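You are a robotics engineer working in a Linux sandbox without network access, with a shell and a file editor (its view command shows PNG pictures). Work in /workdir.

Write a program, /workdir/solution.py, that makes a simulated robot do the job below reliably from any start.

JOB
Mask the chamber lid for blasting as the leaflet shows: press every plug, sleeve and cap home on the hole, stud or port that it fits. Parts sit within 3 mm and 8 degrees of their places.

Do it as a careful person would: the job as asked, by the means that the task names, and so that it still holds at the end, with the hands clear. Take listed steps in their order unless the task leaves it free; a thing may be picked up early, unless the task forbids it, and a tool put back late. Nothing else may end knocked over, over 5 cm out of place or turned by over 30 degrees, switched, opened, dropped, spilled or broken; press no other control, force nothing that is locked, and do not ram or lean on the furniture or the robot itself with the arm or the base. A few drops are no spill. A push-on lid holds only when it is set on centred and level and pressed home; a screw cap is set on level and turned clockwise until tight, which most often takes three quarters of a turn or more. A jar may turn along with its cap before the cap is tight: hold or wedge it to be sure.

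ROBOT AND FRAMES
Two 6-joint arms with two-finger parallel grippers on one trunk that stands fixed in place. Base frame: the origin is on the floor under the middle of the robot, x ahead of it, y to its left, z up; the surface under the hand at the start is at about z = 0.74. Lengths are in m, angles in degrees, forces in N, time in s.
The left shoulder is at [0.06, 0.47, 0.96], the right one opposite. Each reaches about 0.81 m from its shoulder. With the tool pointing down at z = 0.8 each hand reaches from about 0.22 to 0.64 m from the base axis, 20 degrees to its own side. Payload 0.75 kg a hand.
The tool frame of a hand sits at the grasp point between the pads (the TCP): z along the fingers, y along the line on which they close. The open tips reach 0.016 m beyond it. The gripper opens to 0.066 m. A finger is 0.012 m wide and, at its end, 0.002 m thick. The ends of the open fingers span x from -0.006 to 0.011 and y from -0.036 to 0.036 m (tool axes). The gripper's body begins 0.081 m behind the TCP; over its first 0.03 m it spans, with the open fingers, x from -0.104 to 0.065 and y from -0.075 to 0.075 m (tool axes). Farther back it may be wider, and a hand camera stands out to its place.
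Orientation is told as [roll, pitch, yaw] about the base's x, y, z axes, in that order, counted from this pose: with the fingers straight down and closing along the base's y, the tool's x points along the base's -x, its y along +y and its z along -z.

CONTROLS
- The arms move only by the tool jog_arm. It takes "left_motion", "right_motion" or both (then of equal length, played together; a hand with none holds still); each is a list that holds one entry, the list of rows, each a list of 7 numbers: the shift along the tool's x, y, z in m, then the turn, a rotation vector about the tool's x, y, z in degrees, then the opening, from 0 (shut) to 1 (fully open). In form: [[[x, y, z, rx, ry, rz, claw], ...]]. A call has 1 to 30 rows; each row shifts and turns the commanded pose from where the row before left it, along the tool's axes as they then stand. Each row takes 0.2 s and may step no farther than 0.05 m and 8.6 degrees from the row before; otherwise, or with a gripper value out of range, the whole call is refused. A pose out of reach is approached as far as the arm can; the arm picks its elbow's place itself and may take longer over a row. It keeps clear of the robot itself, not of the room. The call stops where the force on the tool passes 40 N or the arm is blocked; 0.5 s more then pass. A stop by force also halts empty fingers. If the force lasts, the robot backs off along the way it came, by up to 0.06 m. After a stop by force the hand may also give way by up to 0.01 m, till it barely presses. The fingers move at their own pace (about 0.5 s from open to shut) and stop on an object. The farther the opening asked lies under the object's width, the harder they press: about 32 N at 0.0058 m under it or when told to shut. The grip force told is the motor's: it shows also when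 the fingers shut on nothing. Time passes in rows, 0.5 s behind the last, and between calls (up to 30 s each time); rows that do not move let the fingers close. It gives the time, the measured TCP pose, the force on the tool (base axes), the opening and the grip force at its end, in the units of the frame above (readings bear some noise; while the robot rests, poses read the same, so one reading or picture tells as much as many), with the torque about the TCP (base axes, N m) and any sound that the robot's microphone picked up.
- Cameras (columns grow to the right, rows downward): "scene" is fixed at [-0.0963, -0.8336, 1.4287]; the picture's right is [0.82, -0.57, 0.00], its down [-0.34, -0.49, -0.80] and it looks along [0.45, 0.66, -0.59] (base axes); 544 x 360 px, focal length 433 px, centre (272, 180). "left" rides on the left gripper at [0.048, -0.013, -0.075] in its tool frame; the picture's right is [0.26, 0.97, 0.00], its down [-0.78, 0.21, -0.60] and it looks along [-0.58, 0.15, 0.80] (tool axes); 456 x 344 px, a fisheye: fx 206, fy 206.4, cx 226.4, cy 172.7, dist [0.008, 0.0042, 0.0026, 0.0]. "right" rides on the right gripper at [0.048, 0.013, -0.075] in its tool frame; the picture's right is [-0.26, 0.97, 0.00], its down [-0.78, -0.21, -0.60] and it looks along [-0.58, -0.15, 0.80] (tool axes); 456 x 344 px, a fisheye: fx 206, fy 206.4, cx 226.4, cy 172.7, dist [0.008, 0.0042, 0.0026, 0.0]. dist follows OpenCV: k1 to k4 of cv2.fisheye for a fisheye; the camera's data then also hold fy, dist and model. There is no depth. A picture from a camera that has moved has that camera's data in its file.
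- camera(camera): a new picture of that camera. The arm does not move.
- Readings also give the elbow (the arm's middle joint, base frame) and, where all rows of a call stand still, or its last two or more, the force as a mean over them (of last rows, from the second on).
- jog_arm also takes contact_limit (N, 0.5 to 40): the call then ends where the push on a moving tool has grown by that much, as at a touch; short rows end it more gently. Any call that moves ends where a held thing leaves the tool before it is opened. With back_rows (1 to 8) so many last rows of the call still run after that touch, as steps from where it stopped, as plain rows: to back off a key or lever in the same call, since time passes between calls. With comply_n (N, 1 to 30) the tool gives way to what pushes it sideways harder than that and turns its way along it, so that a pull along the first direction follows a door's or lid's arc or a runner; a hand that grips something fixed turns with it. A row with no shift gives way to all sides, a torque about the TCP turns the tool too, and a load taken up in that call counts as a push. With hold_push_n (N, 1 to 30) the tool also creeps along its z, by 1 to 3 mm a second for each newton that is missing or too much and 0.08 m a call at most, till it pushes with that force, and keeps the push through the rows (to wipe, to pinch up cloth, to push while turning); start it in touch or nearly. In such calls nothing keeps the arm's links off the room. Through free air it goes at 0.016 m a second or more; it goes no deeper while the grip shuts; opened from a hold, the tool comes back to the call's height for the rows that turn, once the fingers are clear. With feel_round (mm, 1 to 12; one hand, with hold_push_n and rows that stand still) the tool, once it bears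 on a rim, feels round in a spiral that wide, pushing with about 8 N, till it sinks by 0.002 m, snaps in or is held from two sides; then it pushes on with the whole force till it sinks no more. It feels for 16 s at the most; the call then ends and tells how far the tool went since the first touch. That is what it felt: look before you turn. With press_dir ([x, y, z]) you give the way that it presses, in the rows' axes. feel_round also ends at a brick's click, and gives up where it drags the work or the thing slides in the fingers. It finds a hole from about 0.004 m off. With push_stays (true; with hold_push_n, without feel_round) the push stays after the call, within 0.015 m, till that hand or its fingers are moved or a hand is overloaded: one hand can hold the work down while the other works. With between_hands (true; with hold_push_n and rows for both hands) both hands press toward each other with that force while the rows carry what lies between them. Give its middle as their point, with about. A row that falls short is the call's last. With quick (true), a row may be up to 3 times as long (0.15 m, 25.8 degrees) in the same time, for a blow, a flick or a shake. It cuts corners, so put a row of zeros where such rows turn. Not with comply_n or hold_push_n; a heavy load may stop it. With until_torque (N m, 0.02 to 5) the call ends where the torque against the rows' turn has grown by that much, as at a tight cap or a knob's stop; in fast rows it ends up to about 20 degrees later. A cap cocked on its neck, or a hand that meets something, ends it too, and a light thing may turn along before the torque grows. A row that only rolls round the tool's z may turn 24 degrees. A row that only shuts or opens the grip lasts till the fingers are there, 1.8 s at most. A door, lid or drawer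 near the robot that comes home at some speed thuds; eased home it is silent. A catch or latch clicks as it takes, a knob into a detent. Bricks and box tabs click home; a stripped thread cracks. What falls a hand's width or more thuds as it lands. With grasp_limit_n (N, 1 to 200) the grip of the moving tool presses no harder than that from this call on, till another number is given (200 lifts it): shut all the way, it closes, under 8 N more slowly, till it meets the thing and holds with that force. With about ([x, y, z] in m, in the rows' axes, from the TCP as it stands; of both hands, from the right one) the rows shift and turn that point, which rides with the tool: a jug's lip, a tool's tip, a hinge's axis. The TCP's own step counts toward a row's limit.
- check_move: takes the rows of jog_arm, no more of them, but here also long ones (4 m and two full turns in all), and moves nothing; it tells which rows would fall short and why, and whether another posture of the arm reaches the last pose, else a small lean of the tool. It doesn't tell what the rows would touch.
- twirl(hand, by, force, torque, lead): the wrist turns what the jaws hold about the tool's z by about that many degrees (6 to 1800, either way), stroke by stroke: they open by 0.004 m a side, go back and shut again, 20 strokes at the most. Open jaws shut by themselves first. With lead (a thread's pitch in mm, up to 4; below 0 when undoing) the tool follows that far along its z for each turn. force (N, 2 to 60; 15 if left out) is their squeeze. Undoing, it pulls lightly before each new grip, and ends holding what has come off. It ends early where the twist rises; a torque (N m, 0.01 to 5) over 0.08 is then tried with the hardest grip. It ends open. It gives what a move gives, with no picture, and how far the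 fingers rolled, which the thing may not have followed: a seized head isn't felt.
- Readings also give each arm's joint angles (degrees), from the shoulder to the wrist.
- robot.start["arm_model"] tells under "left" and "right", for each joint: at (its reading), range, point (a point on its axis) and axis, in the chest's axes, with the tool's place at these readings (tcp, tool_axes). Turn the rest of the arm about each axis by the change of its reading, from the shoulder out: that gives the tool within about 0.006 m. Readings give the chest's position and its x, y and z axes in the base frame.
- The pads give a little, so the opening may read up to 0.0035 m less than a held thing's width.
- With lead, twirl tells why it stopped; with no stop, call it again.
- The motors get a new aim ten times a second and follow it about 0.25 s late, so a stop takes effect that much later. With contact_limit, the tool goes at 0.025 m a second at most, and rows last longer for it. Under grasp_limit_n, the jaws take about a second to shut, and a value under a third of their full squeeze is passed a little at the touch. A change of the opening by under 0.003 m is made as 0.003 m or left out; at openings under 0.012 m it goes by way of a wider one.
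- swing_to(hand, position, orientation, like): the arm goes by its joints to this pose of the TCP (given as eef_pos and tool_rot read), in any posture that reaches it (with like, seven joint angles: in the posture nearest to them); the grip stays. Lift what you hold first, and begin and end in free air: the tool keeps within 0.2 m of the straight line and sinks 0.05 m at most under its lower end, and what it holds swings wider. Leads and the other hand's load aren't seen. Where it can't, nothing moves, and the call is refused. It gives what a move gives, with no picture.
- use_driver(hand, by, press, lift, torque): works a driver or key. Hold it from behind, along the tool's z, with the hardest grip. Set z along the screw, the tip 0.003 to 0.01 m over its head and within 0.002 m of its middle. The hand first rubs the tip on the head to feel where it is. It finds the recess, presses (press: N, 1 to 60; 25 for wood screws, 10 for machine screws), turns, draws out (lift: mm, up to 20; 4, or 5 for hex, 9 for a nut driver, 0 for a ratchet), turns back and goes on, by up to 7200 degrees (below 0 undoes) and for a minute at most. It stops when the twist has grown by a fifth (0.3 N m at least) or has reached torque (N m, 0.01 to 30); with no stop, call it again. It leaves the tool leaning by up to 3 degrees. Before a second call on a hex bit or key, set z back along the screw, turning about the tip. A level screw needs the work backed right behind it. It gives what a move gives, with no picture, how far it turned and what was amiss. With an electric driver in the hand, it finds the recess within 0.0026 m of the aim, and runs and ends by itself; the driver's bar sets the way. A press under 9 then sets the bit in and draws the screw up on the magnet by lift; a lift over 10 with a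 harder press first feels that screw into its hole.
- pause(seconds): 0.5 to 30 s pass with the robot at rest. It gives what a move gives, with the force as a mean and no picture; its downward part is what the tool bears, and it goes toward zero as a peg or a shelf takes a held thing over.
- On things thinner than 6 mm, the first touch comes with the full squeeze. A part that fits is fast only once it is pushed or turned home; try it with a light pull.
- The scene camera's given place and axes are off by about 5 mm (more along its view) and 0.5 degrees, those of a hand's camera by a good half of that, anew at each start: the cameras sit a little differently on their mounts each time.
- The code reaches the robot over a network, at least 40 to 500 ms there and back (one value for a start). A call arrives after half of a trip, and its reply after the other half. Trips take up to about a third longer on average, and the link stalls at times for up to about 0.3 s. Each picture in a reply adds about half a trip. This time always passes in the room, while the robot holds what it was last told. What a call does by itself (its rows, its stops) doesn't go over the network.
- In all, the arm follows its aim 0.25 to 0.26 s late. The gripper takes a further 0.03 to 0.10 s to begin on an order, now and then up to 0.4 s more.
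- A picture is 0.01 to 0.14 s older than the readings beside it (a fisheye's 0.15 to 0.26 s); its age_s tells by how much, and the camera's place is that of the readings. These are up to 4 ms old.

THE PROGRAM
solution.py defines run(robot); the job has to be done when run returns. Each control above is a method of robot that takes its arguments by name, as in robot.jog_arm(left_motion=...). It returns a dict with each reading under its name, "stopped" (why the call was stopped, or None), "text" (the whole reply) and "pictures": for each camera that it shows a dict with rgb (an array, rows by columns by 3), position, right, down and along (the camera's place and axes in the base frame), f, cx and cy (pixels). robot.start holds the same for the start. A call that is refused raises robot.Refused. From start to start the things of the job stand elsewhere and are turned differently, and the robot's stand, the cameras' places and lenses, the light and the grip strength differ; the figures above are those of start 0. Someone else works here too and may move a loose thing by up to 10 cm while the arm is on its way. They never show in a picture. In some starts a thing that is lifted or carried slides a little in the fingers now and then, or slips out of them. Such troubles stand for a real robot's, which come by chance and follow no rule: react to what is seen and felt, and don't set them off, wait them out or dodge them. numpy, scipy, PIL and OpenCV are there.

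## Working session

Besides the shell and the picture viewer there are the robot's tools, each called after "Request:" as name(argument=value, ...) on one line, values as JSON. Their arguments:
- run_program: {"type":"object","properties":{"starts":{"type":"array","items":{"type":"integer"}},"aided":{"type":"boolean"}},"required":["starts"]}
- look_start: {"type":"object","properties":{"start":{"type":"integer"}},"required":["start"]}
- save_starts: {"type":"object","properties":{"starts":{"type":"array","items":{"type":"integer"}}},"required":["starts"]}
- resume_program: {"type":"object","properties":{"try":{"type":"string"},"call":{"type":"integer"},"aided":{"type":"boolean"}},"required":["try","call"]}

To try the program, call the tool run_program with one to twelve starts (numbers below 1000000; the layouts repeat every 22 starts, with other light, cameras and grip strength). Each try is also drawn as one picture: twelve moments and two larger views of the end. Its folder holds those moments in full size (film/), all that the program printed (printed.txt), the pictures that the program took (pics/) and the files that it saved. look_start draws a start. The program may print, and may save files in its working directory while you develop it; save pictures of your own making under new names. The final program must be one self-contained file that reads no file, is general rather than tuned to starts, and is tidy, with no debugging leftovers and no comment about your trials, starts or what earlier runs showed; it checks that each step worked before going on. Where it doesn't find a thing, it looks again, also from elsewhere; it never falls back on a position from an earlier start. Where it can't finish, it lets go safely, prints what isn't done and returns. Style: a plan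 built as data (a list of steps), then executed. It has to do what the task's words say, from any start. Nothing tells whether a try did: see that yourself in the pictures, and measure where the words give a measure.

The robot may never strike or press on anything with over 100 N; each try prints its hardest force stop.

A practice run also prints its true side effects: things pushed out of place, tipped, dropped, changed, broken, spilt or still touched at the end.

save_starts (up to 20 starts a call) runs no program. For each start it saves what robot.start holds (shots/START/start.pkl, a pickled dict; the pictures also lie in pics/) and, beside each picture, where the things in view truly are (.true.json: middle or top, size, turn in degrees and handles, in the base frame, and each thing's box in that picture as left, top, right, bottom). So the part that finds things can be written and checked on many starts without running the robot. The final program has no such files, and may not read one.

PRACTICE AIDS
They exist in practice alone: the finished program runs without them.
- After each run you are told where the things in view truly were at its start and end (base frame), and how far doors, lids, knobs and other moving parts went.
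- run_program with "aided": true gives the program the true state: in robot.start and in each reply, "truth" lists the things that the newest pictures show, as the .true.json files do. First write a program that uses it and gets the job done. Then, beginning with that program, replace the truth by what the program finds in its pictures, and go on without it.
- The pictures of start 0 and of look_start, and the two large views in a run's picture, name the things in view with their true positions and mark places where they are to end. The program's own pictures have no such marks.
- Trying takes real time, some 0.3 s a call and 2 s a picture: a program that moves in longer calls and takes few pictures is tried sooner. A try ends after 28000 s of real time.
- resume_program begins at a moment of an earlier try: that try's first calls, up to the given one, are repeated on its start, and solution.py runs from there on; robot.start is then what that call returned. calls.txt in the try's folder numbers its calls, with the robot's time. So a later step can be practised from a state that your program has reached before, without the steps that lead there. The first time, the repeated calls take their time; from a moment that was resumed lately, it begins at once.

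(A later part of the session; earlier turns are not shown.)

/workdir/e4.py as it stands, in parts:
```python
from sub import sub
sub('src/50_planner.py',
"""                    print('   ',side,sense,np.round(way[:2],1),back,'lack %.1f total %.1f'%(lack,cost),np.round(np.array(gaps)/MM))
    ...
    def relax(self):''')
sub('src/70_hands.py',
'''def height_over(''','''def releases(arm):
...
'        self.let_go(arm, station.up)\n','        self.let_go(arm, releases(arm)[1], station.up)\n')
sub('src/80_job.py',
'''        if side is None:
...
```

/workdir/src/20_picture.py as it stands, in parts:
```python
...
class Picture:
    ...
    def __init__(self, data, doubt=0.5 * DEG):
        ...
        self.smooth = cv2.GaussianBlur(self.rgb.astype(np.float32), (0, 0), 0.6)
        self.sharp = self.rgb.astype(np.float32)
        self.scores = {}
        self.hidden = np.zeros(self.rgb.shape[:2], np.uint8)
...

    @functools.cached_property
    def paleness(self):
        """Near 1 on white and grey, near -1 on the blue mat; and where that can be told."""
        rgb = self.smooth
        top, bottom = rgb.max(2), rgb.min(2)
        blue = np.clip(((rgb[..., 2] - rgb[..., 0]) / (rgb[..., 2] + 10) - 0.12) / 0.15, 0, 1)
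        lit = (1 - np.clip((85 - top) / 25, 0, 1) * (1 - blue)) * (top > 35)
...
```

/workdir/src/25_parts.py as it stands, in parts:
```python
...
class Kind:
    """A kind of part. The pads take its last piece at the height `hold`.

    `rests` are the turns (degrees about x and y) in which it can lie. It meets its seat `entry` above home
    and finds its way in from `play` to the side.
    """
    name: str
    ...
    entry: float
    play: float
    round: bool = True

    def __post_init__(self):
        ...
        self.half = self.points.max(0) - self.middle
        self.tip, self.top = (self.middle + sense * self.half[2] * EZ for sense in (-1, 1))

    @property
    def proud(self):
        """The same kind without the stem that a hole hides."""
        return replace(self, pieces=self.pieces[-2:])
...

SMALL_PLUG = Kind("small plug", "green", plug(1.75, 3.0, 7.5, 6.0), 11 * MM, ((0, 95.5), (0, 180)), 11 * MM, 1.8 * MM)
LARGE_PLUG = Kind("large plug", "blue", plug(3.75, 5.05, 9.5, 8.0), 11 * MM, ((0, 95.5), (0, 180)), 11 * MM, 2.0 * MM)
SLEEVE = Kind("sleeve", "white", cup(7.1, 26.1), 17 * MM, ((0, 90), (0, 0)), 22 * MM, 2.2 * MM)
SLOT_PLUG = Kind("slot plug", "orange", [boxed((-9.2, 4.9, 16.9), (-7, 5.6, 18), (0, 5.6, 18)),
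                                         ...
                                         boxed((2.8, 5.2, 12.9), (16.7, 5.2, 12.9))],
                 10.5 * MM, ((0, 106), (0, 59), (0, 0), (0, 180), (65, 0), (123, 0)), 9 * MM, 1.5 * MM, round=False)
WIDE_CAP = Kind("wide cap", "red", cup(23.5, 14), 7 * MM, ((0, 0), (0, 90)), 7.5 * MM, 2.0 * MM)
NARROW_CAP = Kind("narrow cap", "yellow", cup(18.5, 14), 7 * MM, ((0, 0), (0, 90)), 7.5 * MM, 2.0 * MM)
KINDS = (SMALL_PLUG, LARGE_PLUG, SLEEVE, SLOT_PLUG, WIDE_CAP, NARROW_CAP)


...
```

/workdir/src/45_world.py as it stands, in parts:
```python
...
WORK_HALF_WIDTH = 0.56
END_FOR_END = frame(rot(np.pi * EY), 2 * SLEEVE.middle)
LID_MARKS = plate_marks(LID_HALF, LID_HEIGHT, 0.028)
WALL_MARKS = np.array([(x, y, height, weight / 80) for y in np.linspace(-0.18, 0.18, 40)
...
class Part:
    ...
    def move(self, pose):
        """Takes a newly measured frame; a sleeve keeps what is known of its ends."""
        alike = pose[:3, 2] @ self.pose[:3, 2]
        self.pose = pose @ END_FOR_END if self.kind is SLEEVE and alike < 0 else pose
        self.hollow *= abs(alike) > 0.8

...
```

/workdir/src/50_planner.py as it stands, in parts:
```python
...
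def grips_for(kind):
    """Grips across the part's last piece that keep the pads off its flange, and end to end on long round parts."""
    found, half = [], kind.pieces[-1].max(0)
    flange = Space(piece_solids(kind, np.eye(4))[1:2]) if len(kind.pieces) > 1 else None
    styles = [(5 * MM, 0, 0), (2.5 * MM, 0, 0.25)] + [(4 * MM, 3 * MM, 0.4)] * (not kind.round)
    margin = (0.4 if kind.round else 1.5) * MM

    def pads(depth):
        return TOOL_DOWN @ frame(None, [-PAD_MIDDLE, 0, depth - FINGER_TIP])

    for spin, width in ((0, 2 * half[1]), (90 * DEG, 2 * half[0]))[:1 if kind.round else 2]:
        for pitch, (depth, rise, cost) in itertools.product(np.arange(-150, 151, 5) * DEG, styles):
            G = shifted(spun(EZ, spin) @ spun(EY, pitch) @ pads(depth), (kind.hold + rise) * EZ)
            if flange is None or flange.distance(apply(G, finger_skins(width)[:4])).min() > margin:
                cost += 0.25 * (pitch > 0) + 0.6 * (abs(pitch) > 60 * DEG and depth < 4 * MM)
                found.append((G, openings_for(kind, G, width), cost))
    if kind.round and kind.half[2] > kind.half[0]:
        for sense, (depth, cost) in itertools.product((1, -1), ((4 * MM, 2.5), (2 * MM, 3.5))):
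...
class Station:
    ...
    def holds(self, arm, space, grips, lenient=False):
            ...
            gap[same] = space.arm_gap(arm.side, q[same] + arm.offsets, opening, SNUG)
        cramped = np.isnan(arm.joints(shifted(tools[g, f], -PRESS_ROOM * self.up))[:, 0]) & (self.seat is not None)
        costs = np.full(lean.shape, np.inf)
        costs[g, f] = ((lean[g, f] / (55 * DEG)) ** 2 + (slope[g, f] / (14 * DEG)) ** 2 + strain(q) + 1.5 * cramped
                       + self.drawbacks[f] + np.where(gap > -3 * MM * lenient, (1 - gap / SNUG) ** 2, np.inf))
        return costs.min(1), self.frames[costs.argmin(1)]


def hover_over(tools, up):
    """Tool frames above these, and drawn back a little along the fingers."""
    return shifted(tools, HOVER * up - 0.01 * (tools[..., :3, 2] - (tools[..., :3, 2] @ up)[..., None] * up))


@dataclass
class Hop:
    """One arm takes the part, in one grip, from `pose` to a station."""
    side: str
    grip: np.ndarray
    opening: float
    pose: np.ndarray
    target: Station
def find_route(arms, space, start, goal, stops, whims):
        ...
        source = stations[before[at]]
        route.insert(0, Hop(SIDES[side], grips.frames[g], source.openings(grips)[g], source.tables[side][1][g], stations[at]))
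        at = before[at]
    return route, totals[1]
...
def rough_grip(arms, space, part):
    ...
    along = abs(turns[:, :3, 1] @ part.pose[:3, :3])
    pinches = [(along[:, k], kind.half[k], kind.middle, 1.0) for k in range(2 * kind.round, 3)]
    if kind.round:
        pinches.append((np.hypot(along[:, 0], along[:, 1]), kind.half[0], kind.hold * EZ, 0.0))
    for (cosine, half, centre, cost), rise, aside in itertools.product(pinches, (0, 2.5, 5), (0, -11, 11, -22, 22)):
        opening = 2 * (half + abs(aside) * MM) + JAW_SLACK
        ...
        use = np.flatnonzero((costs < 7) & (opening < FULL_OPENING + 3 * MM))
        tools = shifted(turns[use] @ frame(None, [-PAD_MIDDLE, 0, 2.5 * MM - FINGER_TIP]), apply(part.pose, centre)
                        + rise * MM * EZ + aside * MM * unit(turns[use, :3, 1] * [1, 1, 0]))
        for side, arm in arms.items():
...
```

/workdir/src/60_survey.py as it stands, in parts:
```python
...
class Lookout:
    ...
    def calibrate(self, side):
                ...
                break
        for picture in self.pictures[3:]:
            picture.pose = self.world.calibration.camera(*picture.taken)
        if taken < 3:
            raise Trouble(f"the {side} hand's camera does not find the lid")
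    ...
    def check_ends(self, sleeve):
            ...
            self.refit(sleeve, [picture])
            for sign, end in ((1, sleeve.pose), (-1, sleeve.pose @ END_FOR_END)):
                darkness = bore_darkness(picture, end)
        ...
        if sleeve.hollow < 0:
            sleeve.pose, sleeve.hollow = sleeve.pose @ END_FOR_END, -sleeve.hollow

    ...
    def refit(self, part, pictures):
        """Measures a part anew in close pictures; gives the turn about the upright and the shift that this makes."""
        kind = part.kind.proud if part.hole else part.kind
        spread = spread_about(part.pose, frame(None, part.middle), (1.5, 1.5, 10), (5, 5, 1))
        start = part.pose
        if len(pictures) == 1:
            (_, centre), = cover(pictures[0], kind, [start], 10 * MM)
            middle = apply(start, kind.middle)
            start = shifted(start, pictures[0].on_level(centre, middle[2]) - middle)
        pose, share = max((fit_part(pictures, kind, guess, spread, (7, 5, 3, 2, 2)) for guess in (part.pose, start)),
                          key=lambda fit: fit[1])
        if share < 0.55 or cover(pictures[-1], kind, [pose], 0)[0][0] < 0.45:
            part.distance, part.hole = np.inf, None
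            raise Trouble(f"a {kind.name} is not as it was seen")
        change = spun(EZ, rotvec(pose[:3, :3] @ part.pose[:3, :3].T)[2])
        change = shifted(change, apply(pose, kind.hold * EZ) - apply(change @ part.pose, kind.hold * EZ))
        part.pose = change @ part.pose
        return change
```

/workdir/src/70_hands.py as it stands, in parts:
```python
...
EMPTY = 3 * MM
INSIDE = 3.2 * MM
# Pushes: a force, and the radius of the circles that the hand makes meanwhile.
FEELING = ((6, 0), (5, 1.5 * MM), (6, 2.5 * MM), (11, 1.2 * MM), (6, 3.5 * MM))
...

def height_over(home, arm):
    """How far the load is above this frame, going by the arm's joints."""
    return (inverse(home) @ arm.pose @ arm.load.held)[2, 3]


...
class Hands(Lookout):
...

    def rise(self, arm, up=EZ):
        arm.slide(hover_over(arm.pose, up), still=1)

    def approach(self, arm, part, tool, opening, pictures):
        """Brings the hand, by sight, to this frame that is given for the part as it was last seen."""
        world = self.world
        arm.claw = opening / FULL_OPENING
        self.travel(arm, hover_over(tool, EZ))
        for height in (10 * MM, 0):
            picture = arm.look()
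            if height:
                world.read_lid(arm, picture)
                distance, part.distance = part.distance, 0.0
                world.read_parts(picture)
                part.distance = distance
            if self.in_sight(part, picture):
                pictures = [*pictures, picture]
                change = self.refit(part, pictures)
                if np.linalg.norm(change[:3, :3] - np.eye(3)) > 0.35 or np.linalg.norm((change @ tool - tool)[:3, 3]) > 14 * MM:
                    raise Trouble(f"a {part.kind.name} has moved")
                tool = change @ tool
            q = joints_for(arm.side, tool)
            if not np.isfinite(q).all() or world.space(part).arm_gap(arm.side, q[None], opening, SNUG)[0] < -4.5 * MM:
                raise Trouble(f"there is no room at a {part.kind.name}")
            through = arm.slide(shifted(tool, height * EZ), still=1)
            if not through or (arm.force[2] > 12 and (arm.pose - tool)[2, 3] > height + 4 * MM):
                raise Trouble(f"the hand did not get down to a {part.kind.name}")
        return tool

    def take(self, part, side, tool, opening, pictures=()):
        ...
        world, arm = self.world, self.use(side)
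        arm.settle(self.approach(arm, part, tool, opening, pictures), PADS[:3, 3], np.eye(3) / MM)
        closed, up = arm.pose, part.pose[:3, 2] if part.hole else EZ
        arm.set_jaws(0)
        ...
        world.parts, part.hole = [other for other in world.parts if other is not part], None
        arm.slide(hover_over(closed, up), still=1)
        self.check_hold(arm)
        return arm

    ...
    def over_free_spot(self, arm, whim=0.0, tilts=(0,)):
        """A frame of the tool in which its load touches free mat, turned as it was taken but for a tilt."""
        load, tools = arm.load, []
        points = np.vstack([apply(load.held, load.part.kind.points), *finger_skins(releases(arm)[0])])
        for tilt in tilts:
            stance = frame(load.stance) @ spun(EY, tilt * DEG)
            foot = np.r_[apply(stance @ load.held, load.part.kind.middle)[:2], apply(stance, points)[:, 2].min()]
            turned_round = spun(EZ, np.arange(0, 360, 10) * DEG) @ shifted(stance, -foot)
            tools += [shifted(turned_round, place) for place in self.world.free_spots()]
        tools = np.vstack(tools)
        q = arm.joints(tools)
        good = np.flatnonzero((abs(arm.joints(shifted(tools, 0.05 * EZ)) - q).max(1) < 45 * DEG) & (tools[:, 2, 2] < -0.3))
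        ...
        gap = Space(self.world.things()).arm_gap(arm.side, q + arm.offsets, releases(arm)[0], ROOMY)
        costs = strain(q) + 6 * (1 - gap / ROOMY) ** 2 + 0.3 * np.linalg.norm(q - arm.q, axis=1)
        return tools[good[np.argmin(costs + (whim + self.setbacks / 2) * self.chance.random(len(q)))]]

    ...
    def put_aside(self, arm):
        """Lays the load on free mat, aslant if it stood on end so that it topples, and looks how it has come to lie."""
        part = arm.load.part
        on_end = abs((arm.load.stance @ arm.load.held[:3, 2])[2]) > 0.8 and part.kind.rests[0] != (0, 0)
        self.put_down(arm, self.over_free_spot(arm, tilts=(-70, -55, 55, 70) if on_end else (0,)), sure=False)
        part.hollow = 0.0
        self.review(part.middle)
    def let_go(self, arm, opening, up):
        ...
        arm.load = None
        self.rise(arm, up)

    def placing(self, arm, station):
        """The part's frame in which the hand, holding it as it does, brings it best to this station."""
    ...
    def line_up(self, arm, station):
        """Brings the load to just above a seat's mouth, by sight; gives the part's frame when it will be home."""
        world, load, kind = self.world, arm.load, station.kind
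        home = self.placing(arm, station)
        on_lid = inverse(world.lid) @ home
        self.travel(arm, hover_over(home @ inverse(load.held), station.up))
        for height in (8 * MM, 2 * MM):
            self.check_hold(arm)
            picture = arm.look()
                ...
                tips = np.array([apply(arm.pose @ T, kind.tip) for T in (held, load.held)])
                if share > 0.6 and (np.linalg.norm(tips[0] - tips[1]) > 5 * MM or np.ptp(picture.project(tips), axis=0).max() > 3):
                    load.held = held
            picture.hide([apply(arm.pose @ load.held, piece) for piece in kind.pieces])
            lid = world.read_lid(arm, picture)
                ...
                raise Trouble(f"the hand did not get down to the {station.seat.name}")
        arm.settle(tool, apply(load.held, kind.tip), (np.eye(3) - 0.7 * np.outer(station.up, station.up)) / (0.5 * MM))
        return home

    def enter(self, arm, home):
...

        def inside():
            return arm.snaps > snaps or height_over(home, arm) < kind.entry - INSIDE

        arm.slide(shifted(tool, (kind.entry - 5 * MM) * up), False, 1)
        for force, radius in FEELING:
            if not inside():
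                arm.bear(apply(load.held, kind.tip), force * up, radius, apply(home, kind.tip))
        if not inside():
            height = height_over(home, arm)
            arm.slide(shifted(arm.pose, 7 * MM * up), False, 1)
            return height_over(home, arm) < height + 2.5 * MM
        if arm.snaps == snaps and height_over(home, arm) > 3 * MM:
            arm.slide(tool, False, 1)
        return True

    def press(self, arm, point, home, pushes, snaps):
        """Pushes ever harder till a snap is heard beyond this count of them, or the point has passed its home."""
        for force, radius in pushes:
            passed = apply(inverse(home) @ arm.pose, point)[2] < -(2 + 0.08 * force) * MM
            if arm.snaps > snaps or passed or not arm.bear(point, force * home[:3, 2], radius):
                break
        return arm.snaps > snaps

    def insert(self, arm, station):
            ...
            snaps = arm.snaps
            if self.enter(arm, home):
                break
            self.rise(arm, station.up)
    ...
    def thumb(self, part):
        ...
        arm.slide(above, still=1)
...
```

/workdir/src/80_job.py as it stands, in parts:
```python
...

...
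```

```bash
cd /workdir && cp -r src tmp/src_ctx6 && grep -n "\.play\b" src/*.py | grep -v "self.play(" ; cat > e1.py <<'E'
from sub import sub
sub('src/20_picture.py',
'''        self.sharp = self.rgb.astype(np.float32)
''','',
'''    @functools.cached_property
    def paleness(self):''','''    @functools.cached_property
    def sharp(self):
        return self.rgb.astype(np.float32)

    @functools.cached_property
    def paleness(self):''')
sub('src/25_parts.py',
'''    """A kind of part. The pads take its last piece at the height `hold`.

    `rests` are the turns (degrees about x and y) in which it can lie. It meets its seat `entry` above home
    and finds its way in from `play` to the side.
    """''','''    """A kind of part. The pads take it at the height `hold`.

    `rests` are the turns (degrees about x and y) in which it can lie. It meets its seat `entry` above home,
    and stands there by itself once it is in by `bite`.
    """''',
'''    play: float
''','''    bite: float = 3.2 * MM
''',
'''for sense in (-1, 1))

    @property
    def proud''','''for sense in (-1, 1))
        self.end_for_end = frame(rot(np.pi * EY), 2 * self.middle)

    @property
    def proud''',
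'''((0, 95.5), (0, 180)), 11 * MM, 1.8 * MM)''','''((0, 95.5), (0, 180)), 11 * MM)''',
'''((0, 95.5), (0, 180)), 11 * MM, 2.0 * MM)''','''((0, 95.5), (0, 180)), 11 * MM)''',
'''22 * MM, 2.2 * MM)''','''22 * MM)''',
'''                 10.5 * MM, ((0, 106), (0, 59), (0, 0), (0, 180), (65, 0), (123, 0)), 9 * MM, 1.5 * MM, round=False)''',
'''                 1.4 * MM, ((0, 106), (0, 59), (0, 0), (0, 180), (65, 0), (123, 0)), 9 * MM, 1 * MM, round=False)''',
'''cup(23.5, 14), 7 * MM, ((0, 0), (0, 90)), 7.5 * MM, 2.0 * MM)''','''cup(23.5, 14), 7 * MM, ((0, 0), (0, 90)), 7.5 * MM)''',
'''cup(18.5, 14), 7 * MM, ((0, 0), (0, 90)), 7.5 * MM, 2.0 * MM)''','''cup(18.5, 14), 7 * MM, ((0, 0), (0, 90)), 7.5 * MM)''',
'''KINDS = (SMALL_PLUG, LARGE_PLUG, SLEEVE, SLOT_PLUG, WIDE_CAP, NARROW_CAP)
''','''CAPS = (WIDE_CAP, NARROW_CAP)
KINDS = (SMALL_PLUG, LARGE_PLUG, SLEEVE, SLOT_PLUG, *CAPS)
''')
open('src/25_parts.py','a').write('''

def lip_shadow(picture, kind, middle):
    """How much darker it is within the lip of a flat-lying cap than on it: near 0 if its closed side is up.

    Gives None where the picture does not show the far side of the cap's face.
    """
    top, spokes = middle + kind.half[2] * EZ, circle(kind.half[0], 24)
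    spokes = spokes[spokes @ (picture.pose[:3, 3] - top) < 0]
    pixels = picture.project(top + spokes[:, None] * np.linspace(0.96, 0.57, 16)[:, None])
    light = picture.sample(picture.smooth, pixels).sum(2)[picture.shows(pixels).all(1)]
    if len(light) < 5:
        return None
    return float(np.median((1 - light / (np.maximum.accumulate(light, 1) + 1)).max(1)))
''')
sub('src/45_world.py',
'''END_FOR_END = frame(rot(np.pi * EY), 2 * SLEEVE.middle)
''','',
'''        """Takes a newly measured frame; a sleeve keeps what is known of its ends."""
        alike = pose[:3, 2] @ self.pose[:3, 2]
        self.pose = pose @ END_FOR_END if self.kind is SLEEVE and alike < 0 else pose
''','''        """Takes a newly measured frame; a sleeve or cap keeps what is known of its ends."""
        alike = pose[:3, 2] @ self.pose[:3, 2]
        self.pose = pose @ self.kind.end_for_end if self.kind in (SLEEVE, *CAPS) and alike < -0.5 else pose
''')
sub('src/50_planner.py',
'''    """Grips across the part's last piece that keep the pads off its flange, and end to end on long round parts."""
    found, half = [], kind.pieces[-1].max(0)
    flange = Space(piece_solids(kind, np.eye(4))[1:2]) if len(kind.pieces) > 1 else None
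    styles = [(5 * MM, 0, 0), (2.5 * MM, 0, 0.25)] + [(4 * MM, 3 * MM, 0.4)] * (not kind.round)
    margin = (0.4 if kind.round else 1.5) * MM

    def pads(depth):
        return TOOL_DOWN @ frame(None, [-PAD_MIDDLE, 0, depth - FINGER_TIP])

    for spin, width in ((0, 2 * half[1]), (90 * DEG, 2 * half[0]))[:1 if kind.round else 2]:
        for pitch, (depth, rise, cost) in itertools.product(np.arange(-150, 151, 5) * DEG, styles):
            G = shifted(spun(EZ, spin) @ spun(EY, pitch) @ pads(depth), (kind.hold + rise) * EZ)
            if flange is None or flange.distance(apply(G, finger_skins(width)[:4])).min() > margin:
                cost += 0.25 * (pitch > 0) + 0.6 * (abs(pitch) > 60 * DEG and depth < 4 * MM)
                found.append((G, openings_for(kind, G, width), cost))
''','''    """Grips across a part that keep the pads off any wider flange, and end to end on long round parts."""
    found = []
    width = next(2 * piece[:, 1].max() for piece in kind.pieces if piece[:, 2].max() > kind.hold)
    flanges = [solid for solid in piece_solids(kind, np.eye(4)) if 2 * solid[1][1] > width]

    def pads(depth):
        return TOOL_DOWN @ frame(None, [-PAD_MIDDLE, 0, depth - FINGER_TIP])

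    for pitch, (depth, cost) in itertools.product(np.arange(-150, 151, 5) * DEG, ((5 * MM, 0), (2.5 * MM, 0.25))):
        G = shifted(spun(EY, pitch) @ pads(depth), kind.hold * EZ)
        if not flanges or Space(flanges).distance(apply(G, finger_skins(width)[:4])).min() > 0.4 * MM:
            cost += 0.25 * (pitch > 0) + 0.6 * (abs(pitch) > 60 * DEG and depth < 4 * MM)
            found.append((G, openings_for(kind, G, width), cost))
''',
'''        cramped = np.isnan(arm.joints(shifted(tools[g, f], -PRESS_ROOM * self.up))[:, 0]) & (self.seat is not None)
        costs = np.full(lean.shape, np.inf)
        costs[g, f] = ((lean[g, f] / (55 * DEG)) ** 2 + (slope[g, f] / (14 * DEG)) ** 2 + strain(q) + 1.5 * cramped
                       + self.drawbacks[f] + np.where(gap > -3 * MM * lenient, (1 - gap / SNUG) ** 2, np.inf))
        return costs.min(1), self.frames[costs.argmin(1)]
''','''        costs = np.full(lean.shape, np.inf)
        costs[g, f] = ((lean[g, f] / (55 * DEG)) ** 2 + (slope[g, f] / (14 * DEG)) ** 2 + strain(q)
                       + self.drawbacks[f] + np.where(gap > -3 * MM * lenient, (1 - gap / SNUG) ** 2, np.inf))
        if self.seat:
            costs[g, f] += self.clumsiness(arm, tools[g, f], q, lean[g, f])
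        return costs.min(1), self.frames[costs.argmin(1)]

    def clumsiness(self, arm, tools, q, lean):
        """What makes fine work at a seat hard: a stretched arm, no reach left for pressing, a flat view of a slot."""
        cramped = np.isnan(arm.joints(shifted(tools, -PRESS_ROOM * self.up))[:, 0])
        return ((np.maximum(60 * DEG - q[:, 2], 0) / (10 * DEG)) ** 2 + 1.5 * cramped
                + (np.maximum(lean - 35 * DEG, 0) / (11 * DEG)) ** 2 * (not self.kind.round))
''',
'''    """One arm takes the part, in one grip, from `pose` to a station."""
    side: str
    grip: np.ndarray
    opening: float
''','''    """One arm takes the part, in one grip of a certain width, from `pose` to a station."""
    side: str
    grip: np.ndarray
    width: float
    opening: float
''',
'''        route.insert(0, Hop(SIDES[side], grips.frames[g], source.openings(grips)[g], source.tables[side][1][g], stations[at]))
''','''        route.insert(0, Hop(SIDES[side], grips.frames[g], grips.openings[g, 1] - JAW_SLACK, source.openings(grips)[g],
                            source.tables[side][1][g], stations[at]))
''',
'''apply(part.pose, centre)
                        + rise''','''apply(part.pose, centre)
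                        + rise''',
'''    pinches = [(along[:, k], kind.half[k], kind.middle, 1.0) for k in range(2 * kind.round, 3)]
    if kind.round:
        pinches.append((np.hypot(along[:, 0], along[:, 1]), kind.half[0], kind.hold * EZ, 0.0))
''','''    pinches = [(along[:, 2], kind.half[2], kind.middle, 1.0)]
    if kind.round:
        pinches += [(np.hypot(along[:, 0], along[:, 1]), kind.half[0], kind.hold * EZ, 0.0)]
    else:
        pinches += [(along[:, k], kind.half[k], kind.hold * EZ, 1.0 - k) for k in range(2)]
''')
sub('src/60_survey.py',
'''        for picture in self.pictures[3:]:
            self.world.read_parts(picture)
''','''        del self.pictures[:3]
        while self.pictures:
            self.world.read_parts(self.pictures.pop(0))
''',
'''(-1, sleeve.pose @ END_FOR_END)):''','''(-1, sleeve.pose @ SLEEVE.end_for_end)):''',
'''sleeve.pose @ END_FOR_END, -sleeve.hollow''','''sleeve.pose @ SLEEVE.end_for_end, -sleeve.hollow''',
'''        """Measures a part anew in close pictures; gives the turn about the upright and the shift that this makes."""
        kind = part.kind.proud if part.hole else part.kind
        spread = spread_about(part.pose, frame(None, part.middle), (1.5, 1.5, 10), (5, 5, 1))
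        start = part.pose
        if len(pictures) == 1:
            (_, centre), = cover(pictures[0], kind, [start], 10 * MM)
            middle = apply(start, kind.middle)
            start = shifted(start, pictures[0].on_level(centre, middle[2]) - middle)
        pose, share = max((fit_part(pictures, kind, guess, spread, (7, 5, 3, 2, 2)) for guess in (part.pose, start)),
                          key=lambda fit: fit[1])
        if share < 0.55 or cover(pictures[-1], kind, [pose], 0)[0][0] < 0.45:
            part.distance, part.hole = np.inf, None
            raise Trouble(f"a {kind.name} is not as it was seen")
        change = spun(EZ, rotvec(pose[:3, :3] @ part.pose[:3, :3].T)[2])
        change = shifted(change, apply(pose, kind.hold * EZ) - apply(change @ part.pose, kind.hold * EZ))
        part.pose = change @ part.pose
        return change
''','''        """Measures a part anew in close pictures; gives the turn about the upright and the shift that this makes.

        Where the first picture has shown it, a later one that shows it badly, in the hand's shadow, changes nothing.
        """
        kind = part.kind.proud if part.hole else part.kind
        guesses, middle = [part.pose], apply(part.pose, kind.middle)
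        if len(pictures) == 1:
            (_, centre), = cover(pictures[0], kind, guesses, 10 * MM)
            guesses.append(shifted(part.pose, pictures[0].on_level(centre, middle[2]) - middle))
        spreads = [spread_about(part.pose, frame(None, middle), (1.5, 1.5, 10), (5, 5, rise)) for rise in (1, 0.1)]
        fits = [fit_part(pictures, kind, *start, (7, 5, 3, 2, 2)) for start in itertools.product(guesses, spreads)]
        pose, share = max(fits, key=lambda fit: fit[1] - (abs(apply(fit[0], kind.middle) - middle)[2] / (7 * MM)) ** 2)
        if share < 0.5 or cover(pictures[-1], kind, [pose], 0)[0][0] < 0.4:
            if len(pictures) > 1:
                return np.eye(4)
            part.distance, part.hole = np.inf, None
            raise Trouble(f"a {kind.name} is not as it was seen")
        change = spun(EZ, rotvec(pose[:3, :3] @ part.pose[:3, :3].T)[2])
        change = shifted(change, apply(pose, kind.hold * EZ) - apply(change @ part.pose, kind.hold * EZ))
        part.pose = change @ part.pose
        if part.kind in CAPS and abs(part.pose[2, 2]) > 0.95 and len(pictures) == 1:
            self.check_side(part, pictures[0])
        return change

    def check_side(self, cap, picture):
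        """Makes sure which side of a flat-lying cap is up."""
        shadow = lip_shadow(picture, cap.kind, cap.middle)
        if shadow is not None and (shadow > 0.32 if cap.usual else shadow < 0.2):
            cap.pose = cap.pose @ cap.kind.end_for_end
            raise Trouble(f"a {cap.kind.name} lies the other way up")
''')
E
python e1.py; grep -n "END_FOR_END" src/*.py
```

```text
(no output)
```

```bash
cd /workdir && cat > e2.py <<'E'
from sub import sub
sub('src/70_hands.py',
'''INSIDE = 3.2 * MM
''','''WELL_IN = 3.2 * MM
''',
'''def height_over(home, arm):
    """How far the load is above this frame, going by the arm's joints."""
    return (inverse(home) @ arm.pose @ arm.load.held)[2, 3]
''','''def depth_in(home, arm):
    """How far the load is in its seat, going by the arm's joints; at most 0 where it is too far aside for that."""
    kind = arm.load.part.kind
    x, y, z = apply(inverse(home) @ arm.pose @ arm.load.held, kind.tip) - kind.tip
    depth = kind.entry - z
    return depth if np.hypot(x, y) < 2.5 * MM + depth / 4 else min(depth, 0)


def lengthwise(up, across):
    """A tolerance for `Arm.settle` that is this tight across a direction, and three times as wide along it."""
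    return (np.eye(3) - 0.7 * np.outer(up, up)) / across
''',
'''    def rise(self, arm, up=EZ):
        arm.slide(hover_over(arm.pose, up), still=1)
''','''    def rise(self, arm, up=EZ):
        """Lifts the hand clear of what it was at, if need be by the shoulder alone."""
        start = arm.pose
        arm.slide(hover_over(start, up), still=1)
        for _ in range(3):
            if (arm.pose - start)[:3, 3] @ up > 0.7 * HOVER:
                return
            arm.follow([arm.q - 2.5 * DEG * np.eye(6)[1]], 1, False)
        raise Trouble("the hand does not come clear")
''',
'''        """Brings the hand, by sight, to this frame that is given for the part as it was last seen."""
        world = self.world
        arm.claw = opening / FULL_OPENING
        self.travel(arm, hover_over(tool, EZ))
        for height in (10 * MM, 0):
            picture = arm.look()
''','''        """Brings the hand, by sight, to this frame that is given for the part as it was last seen.

        The jaws come with at least the given opening, and a wider one where there is room for it.
        """
        world = self.world

        def gap(width):
            return world.space(part).arm_gap(arm.side, joints_for(arm.side, tool[None]), width, SNUG)[0]

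        widths = np.minimum(opening + np.array([9, 6, 3, 0]) * MM, FULL_OPENING)
        opening = next((width for width in widths if gap(width) > gap(opening) - 0.2 * MM), opening)
        arm.claw = opening / FULL_OPENING
        self.travel(arm, hover_over(tool, EZ))
        for height in (15 * MM, 0):
            picture = arm.look()
''',
'''            q = joints_for(arm.side, tool)
            if not np.isfinite(q).all() or world.space(part).arm_gap(arm.side, q[None], opening, SNUG)[0] < -4.5 * MM:
                raise Trouble(f"there is no room at a {part.kind.name}")
''','''            if not np.isfinite(joints_for(arm.side, tool)).all() or gap(opening) < -4.5 * MM:
                raise Trouble(f"there is no room at a {part.kind.name}")
''',
'''                raise Trouble(f"the hand did not get down to a {part.kind.name}")
        return tool
''','''                raise Trouble(f"the hand did not get down to a {part.kind.name}")
            arm.settle(shifted(tool, height * EZ), PADS[:3, 3], lengthwise(EZ, 2.5 * MM) if height else np.eye(3) / MM)
''',
'''        arm.settle(self.approach(arm, part, tool, opening, pictures), PADS[:3, 3], np.eye(3) / MM)
''','''        self.approach(arm, part, tool, opening, pictures)
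''',
'''        arm.slide(hover_over(closed, up), still=1)
        self.check_hold(arm)
''','''        self.rise(arm, up)
        self.check_hold(arm)
''',
'''        """A frame of the tool in which its load touches free mat, turned as it was taken but for a tilt."""
        load, tools = arm.load, []
        points = np.vstack([apply(load.held, load.part.kind.points), *finger_skins(releases(arm)[0])])
        for tilt in tilts:
            stance = frame(load.stance) @ spun(EY, tilt * DEG)
            foot = np.r_[apply(stance @ load.held, load.part.kind.middle)[:2], apply(stance, points)[:, 2].min()]
            turned_round = spun(EZ, np.arange(0, 360, 10) * DEG) @ shifted(stance, -foot)
            tools += [shifted(turned_round, place) for place in self.world.free_spots()]
        tools = np.vstack(tools)
''','''        """A frame of the tool in which its load touches free mat, turned as it was taken but for one of the tilts.

        Tilts that lay the load low are preferred.
        """
        load, spots, tools, drawbacks = arm.load, self.world.free_spots(), [], []
        points = np.vstack([apply(load.held, load.part.kind.points), *finger_skins(releases(arm)[0])])
        for tilt in tilts:
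            stance = frame(load.stance) @ spun(EY, tilt * DEG)
            middle = apply(stance @ load.held, load.part.kind.middle)
            foot = np.r_[middle[:2], apply(stance, points)[:, 2].min()]
            turned_round = spun(EZ, np.arange(0, 360, 10) * DEG) @ shifted(stance, -foot)
            tools += [shifted(turned_round, place) for place in spots]
            drawbacks += [(middle - foot)[2] / (1.5 * MM) + (tilt / 70) ** 2] * len(turned_round) * len(spots)
        tools = np.vstack(tools)
''',
'''        costs = strain(q) + 6 * (1 - gap / ROOMY) ** 2 + 0.3 * np.linalg.norm(q - arm.q, axis=1)
''','''        costs = np.array(drawbacks)[good] + strain(q) + 6 * (1 - gap / ROOMY) ** 2 + 0.3 * np.linalg.norm(q - arm.q, axis=1)
''',
'''        """Lays the load on free mat, aslant if it stood on end so that it topples, and looks how it has come to lie."""
        part = arm.load.part
        on_end = abs((arm.load.stance @ arm.load.held[:3, 2])[2]) > 0.8 and part.kind.rests[0] != (0, 0)
        self.put_down(arm, self.over_free_spot(arm, tilts=(-70, -55, 55, 70) if on_end else (0,)), sure=False)
''','''        """Lays the load down on free mat, and looks how it has come to lie."""
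        part = arm.load.part
        self.put_down(arm, self.over_free_spot(arm, tilts=(0, -55, 55, -75, 75)), sure=False)
''',
'''                if share > 0.6 and (np.linalg.norm(tips[0] - tips[1]) > 5 * MM or np.ptp(picture.project(tips), axis=0).max() > 3):
                    load.held = held
''','''                slid = np.linalg.norm(tips[0] - tips[1])
                if share > 0.6 and slid > 8 * MM:
                    return None
                if share > 0.6 and (slid > 5 * MM or np.ptp(picture.project(tips), axis=0).max() > 3):
                    load.held = held
''',
'''        """Brings the load to just above a seat's mouth, by sight; gives the part's frame when it will be home."""
''','''        """Brings the load to just above a seat's mouth, by sight; gives the part's frame when it will be home.

        Gives None if the load seems to have slid far between the pads.
        """
''',
'''        for height in (8 * MM, 2 * MM):
            self.check_hold(arm)''','''        for height in (8 * MM, 2.5 * MM):
            self.check_hold(arm)''',
'''        arm.settle(tool, apply(load.held, kind.tip), (np.eye(3) - 0.7 * np.outer(station.up, station.up)) / (0.5 * MM))
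        return home
''','''        for higher in (0, 3 * MM):
            if arm.settle(shifted(tool, higher * station.up), apply(load.held, kind.tip), lengthwise(station.up, 0.5 * MM)):
                break
        return home
''',
'''
        def inside():
            return arm.snaps > snaps or height_over(home, arm) < kind.entry - INSIDE

        arm.slide(shifted(tool, (kind.entry - 5 * MM) * up), False, 1)
        for force, radius in FEELING:
            if not inside():
                arm.bear(apply(load.held, kind.tip), force * up, radius, apply(home, kind.tip))
        if not inside():
            height = height_over(home, arm)
            arm.slide(shifted(arm.pose, 7 * MM * up), False, 1)
            return height_over(home, arm) < height + 2.5 * MM
        if arm.snaps == snaps and height_over(home, arm) > 3 * MM:
            arm.slide(tool, False, 1)
        return True
''','''        arm.slide(shifted(tool, (kind.entry - 5 * MM) * up), False, 1)
        for force, radius in FEELING:
            if arm.snaps == snaps and depth_in(home, arm) < WELL_IN:
                arm.bear(apply(load.held, kind.tip), force * up, radius, apply(home, kind.tip))
        if arm.snaps > snaps:
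            return True
        if depth_in(home, arm) < kind.bite:
            stopped = arm.pose
            arm.slide(shifted(stopped, 7 * MM * up), False, 1)
            return (arm.pose - stopped)[:3, 3] @ up < 2.5 * MM
        if kind.round and depth_in(home, arm) < kind.entry - 4.5 * MM:
            arm.slide(tool, False, 1)
        return True
''',
'''        """Pushes ever harder till a snap is heard beyond this count of them, or the point has passed its home."""
        for force, radius in pushes:
            passed = apply(inverse(home) @ arm.pose, point)[2] < -(2 + 0.08 * force) * MM
            if arm.snaps > snaps or passed or not arm.bear(point, force * home[:3, 2], radius):
                break
''','''        """Pushes ever harder till a snap is heard beyond this count of them, or the point has passed its home."""
        for force, radius in pushes:
            passed = apply(inverse(home) @ arm.pose, point)[2] < -(2 + 0.08 * force) * MM
            if arm.snaps > snaps or passed or not arm.bear(point, force * home[:3, 2], radius):
                break
''',
'''            if self.enter(arm, home):
                break
''','''            if home is not None and self.enter(arm, home):
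                break
''',
'''        arm.settle(above, point, (np.eye(3) - 0.7 * np.outer(station.up, station.up)) / (0.8 * MM))
        snaps = arm.snaps
        arm.slide(home @ grip, False, 1)
        seat.filled = self.press(arm, point, home @ frame(None, kind.top), PUSHES_ON_TOP, snaps)
        if seat.filled:
''','''        arm.settle(above, point, lengthwise(station.up, 0.8 * MM))
        snaps, top = arm.snaps, home @ frame(None, kind.top)
        arm.slide(home @ grip, False, 1)
        seat.filled = self.press(arm, point, top, PUSHES_ON_TOP[:1], snaps)
        if apply(inverse(top) @ arm.pose, point)[2] < kind.entry - kind.bite + 1.5 * MM:
            seat.filled = self.press(arm, point, top, PUSHES_ON_TOP[1:], snaps)
        if seat.filled:
''',
'''above = shifted(home @ grip, 9 * MM * station.up)''','''above = shifted(home @ grip, 11 * MM * station.up)''')
sub('src/80_job.py',
'''        return Station(part.kind, part.pose, skews=SKEWS if part.kind.half[0] < part.kind.half[2] else (0,))
''','''        return Station(part.kind, part.pose, skews=(0,) if part.kind in (SLOT_PLUG, *CAPS) else SKEWS)
''',
'''enumerate(kind.rests)):
            if rank == 0 or rest == (0, 0):
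                turns = (0,) if kind.round and rest == (0, 0) else range(0, 360, 30)
                stops += [Station(kind, kind.resting(rest, turn * DEG, place), cost=0.5 + rank) for turn in turns]
''','''enumerate(kind.rests[:2])):
            turns = (0,) if kind.round and rest[1] % 180 == 0 else range(0, 360, 30)
            stops += [Station(kind, kind.resting(rest, turn * DEG, place), cost=0.5 + rank * kind.round) for turn in turns]
''',
'''        centred = inverse(hop.grip)
''','''        if abs(arm.opening + MM - hop.width) > 3.5 * MM:
            raise Trouble(f"a {kind.name} is askew in the hand")
        centred = inverse(hop.grip)
''')
E
python e2.py; cat t7.py | head -40
```

```text
from dev import *
import multiprocessing as mp
class FA(Arm):
    def __init__(s,side,cal): s.side,s.calibration=side,cal
def spots(solids,lid,n):
    g=np.stack(np.meshgrid(np.arange(-.18,.2,.01),np.arange(-.45,.45,.01)),-1).reshape(-1,2); P=apply(lid,np.c_[g,np.full(len(g),-.03)])
    room=np.minimum(solids.distance(P),.08); r=np.array([np.linalg.norm((P-SHOULDER[h])[:,:2],axis=1) for h in SIDES]); out=[]
    for k in range(n):
        for pen in (abs(r[0]-.42)*.15,abs(r[1]-.42)*.15,np.maximum(r.max(0)-.52,0)*.6):
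            sc=room-pen-.03*np.linalg.norm(g,axis=1)
            for o in out: sc[np.linalg.norm((P-o)[:,:2],axis=1)<.06]=-1
            out.append(np.r_[P[sc.argmax(),:2],BENCH_Z])
    return out
def desc(h,arms):
    T=h.pose@h.grip; a=T[:3,2]; ln=np.arccos(-a[2])/DEG; beta=np.arctan2(-h.grip[0,2],-h.grip[2,2])/DEG
    return '%s%s%d(l%d)>%s'%(h.side[0].upper(),'e' if h.width>.025 and h.target.kind in(SMALL_PLUG,LARGE_PLUG,SLEEVE) else 'b',round(beta),round(ln),'st' if not h.target.seat else 'S' if h.target.seat.kind is h.target.kind else 'hole')
def one(run):
    s=int(run.split('start')[1]); w=world_of(run); W=w.lid; arms={h:FA(h,w.calibration) for h in SIDES}; t0=time.time(); out=[]; H=[]
    for seat in w.seats:
        k=seat.kind; c=[p for p in w.parts if p.kind is k]
        if not c: continue
        p=min(c,key=lambda p:np.linalg.norm(p.middle-(W@seat.home)[:3,3])); w.parts.remove(p); sp=w.space(); sol=Space(w.fixtures()+[x for o in w.parts for x in piece_solids(o.kind,o.pose)])
        start=Station(k,p.pose,skews=(0,) if k in(WIDE_CAP,NARROW_CAP) else (0,-12,12,-24,24)); goal=Station(k,W@seat.home,seat)
        stops=[Station(k,W@x.home,x) for x in w.seats if k is SMALL_PLUG and x.kind is LARGE_PLUG]
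        r,c=find_route(arms,sp,start,goal,stops)
        if c>6:
            stops+=[Station(k,k.resting(rest,y*DEG,P)) for P in spots(sol,W,1) for rest in k.rests[:3 if k is SLOT_PLUG else 2 if k is SLEEVE else 1] for y in range(0,360,30 if rest[1] or k is SLOT_PLUG else 360)]
            r,c=find_route(arms,sp,start,goal,stops)
        if c>13:
            m=apply(inverse(W),p.middle); out.append(' '.join(map(str,['  HARD',s,k.colour,seat.name,'%.1f'%c,'at',(m[:2]/MM).round(),'zyaw',round(np.arctan2(p.pose[1,2],p.pose[0,2])/DEG),'r',[round(float(np.linalg.norm((p.middle-SHOULDER[h])[:2])),2) for h in SIDES],'start',[round(float(start.holds(arms[h],sp,grips_for(k))[0].min()),1) for h in SIDES],'goal',[round(float(goal.holds(arms[h],sp,grips_for(k))[0].min()),1) for h in SIDES],'near %.0f'%(sol.distance(apply(p.pose,k.points)).min()/MM),' '.join(desc(h,arms) for h in r)])))
        H.append('%d'%len(r)); seat.filled=True
    return '\n'.join(['%d %.0fs %s'%(s,time.time()-t0,''.join(H))]+out)
for r in mp.Pool(2).map(one,sys.argv[1:]): print(r)
```

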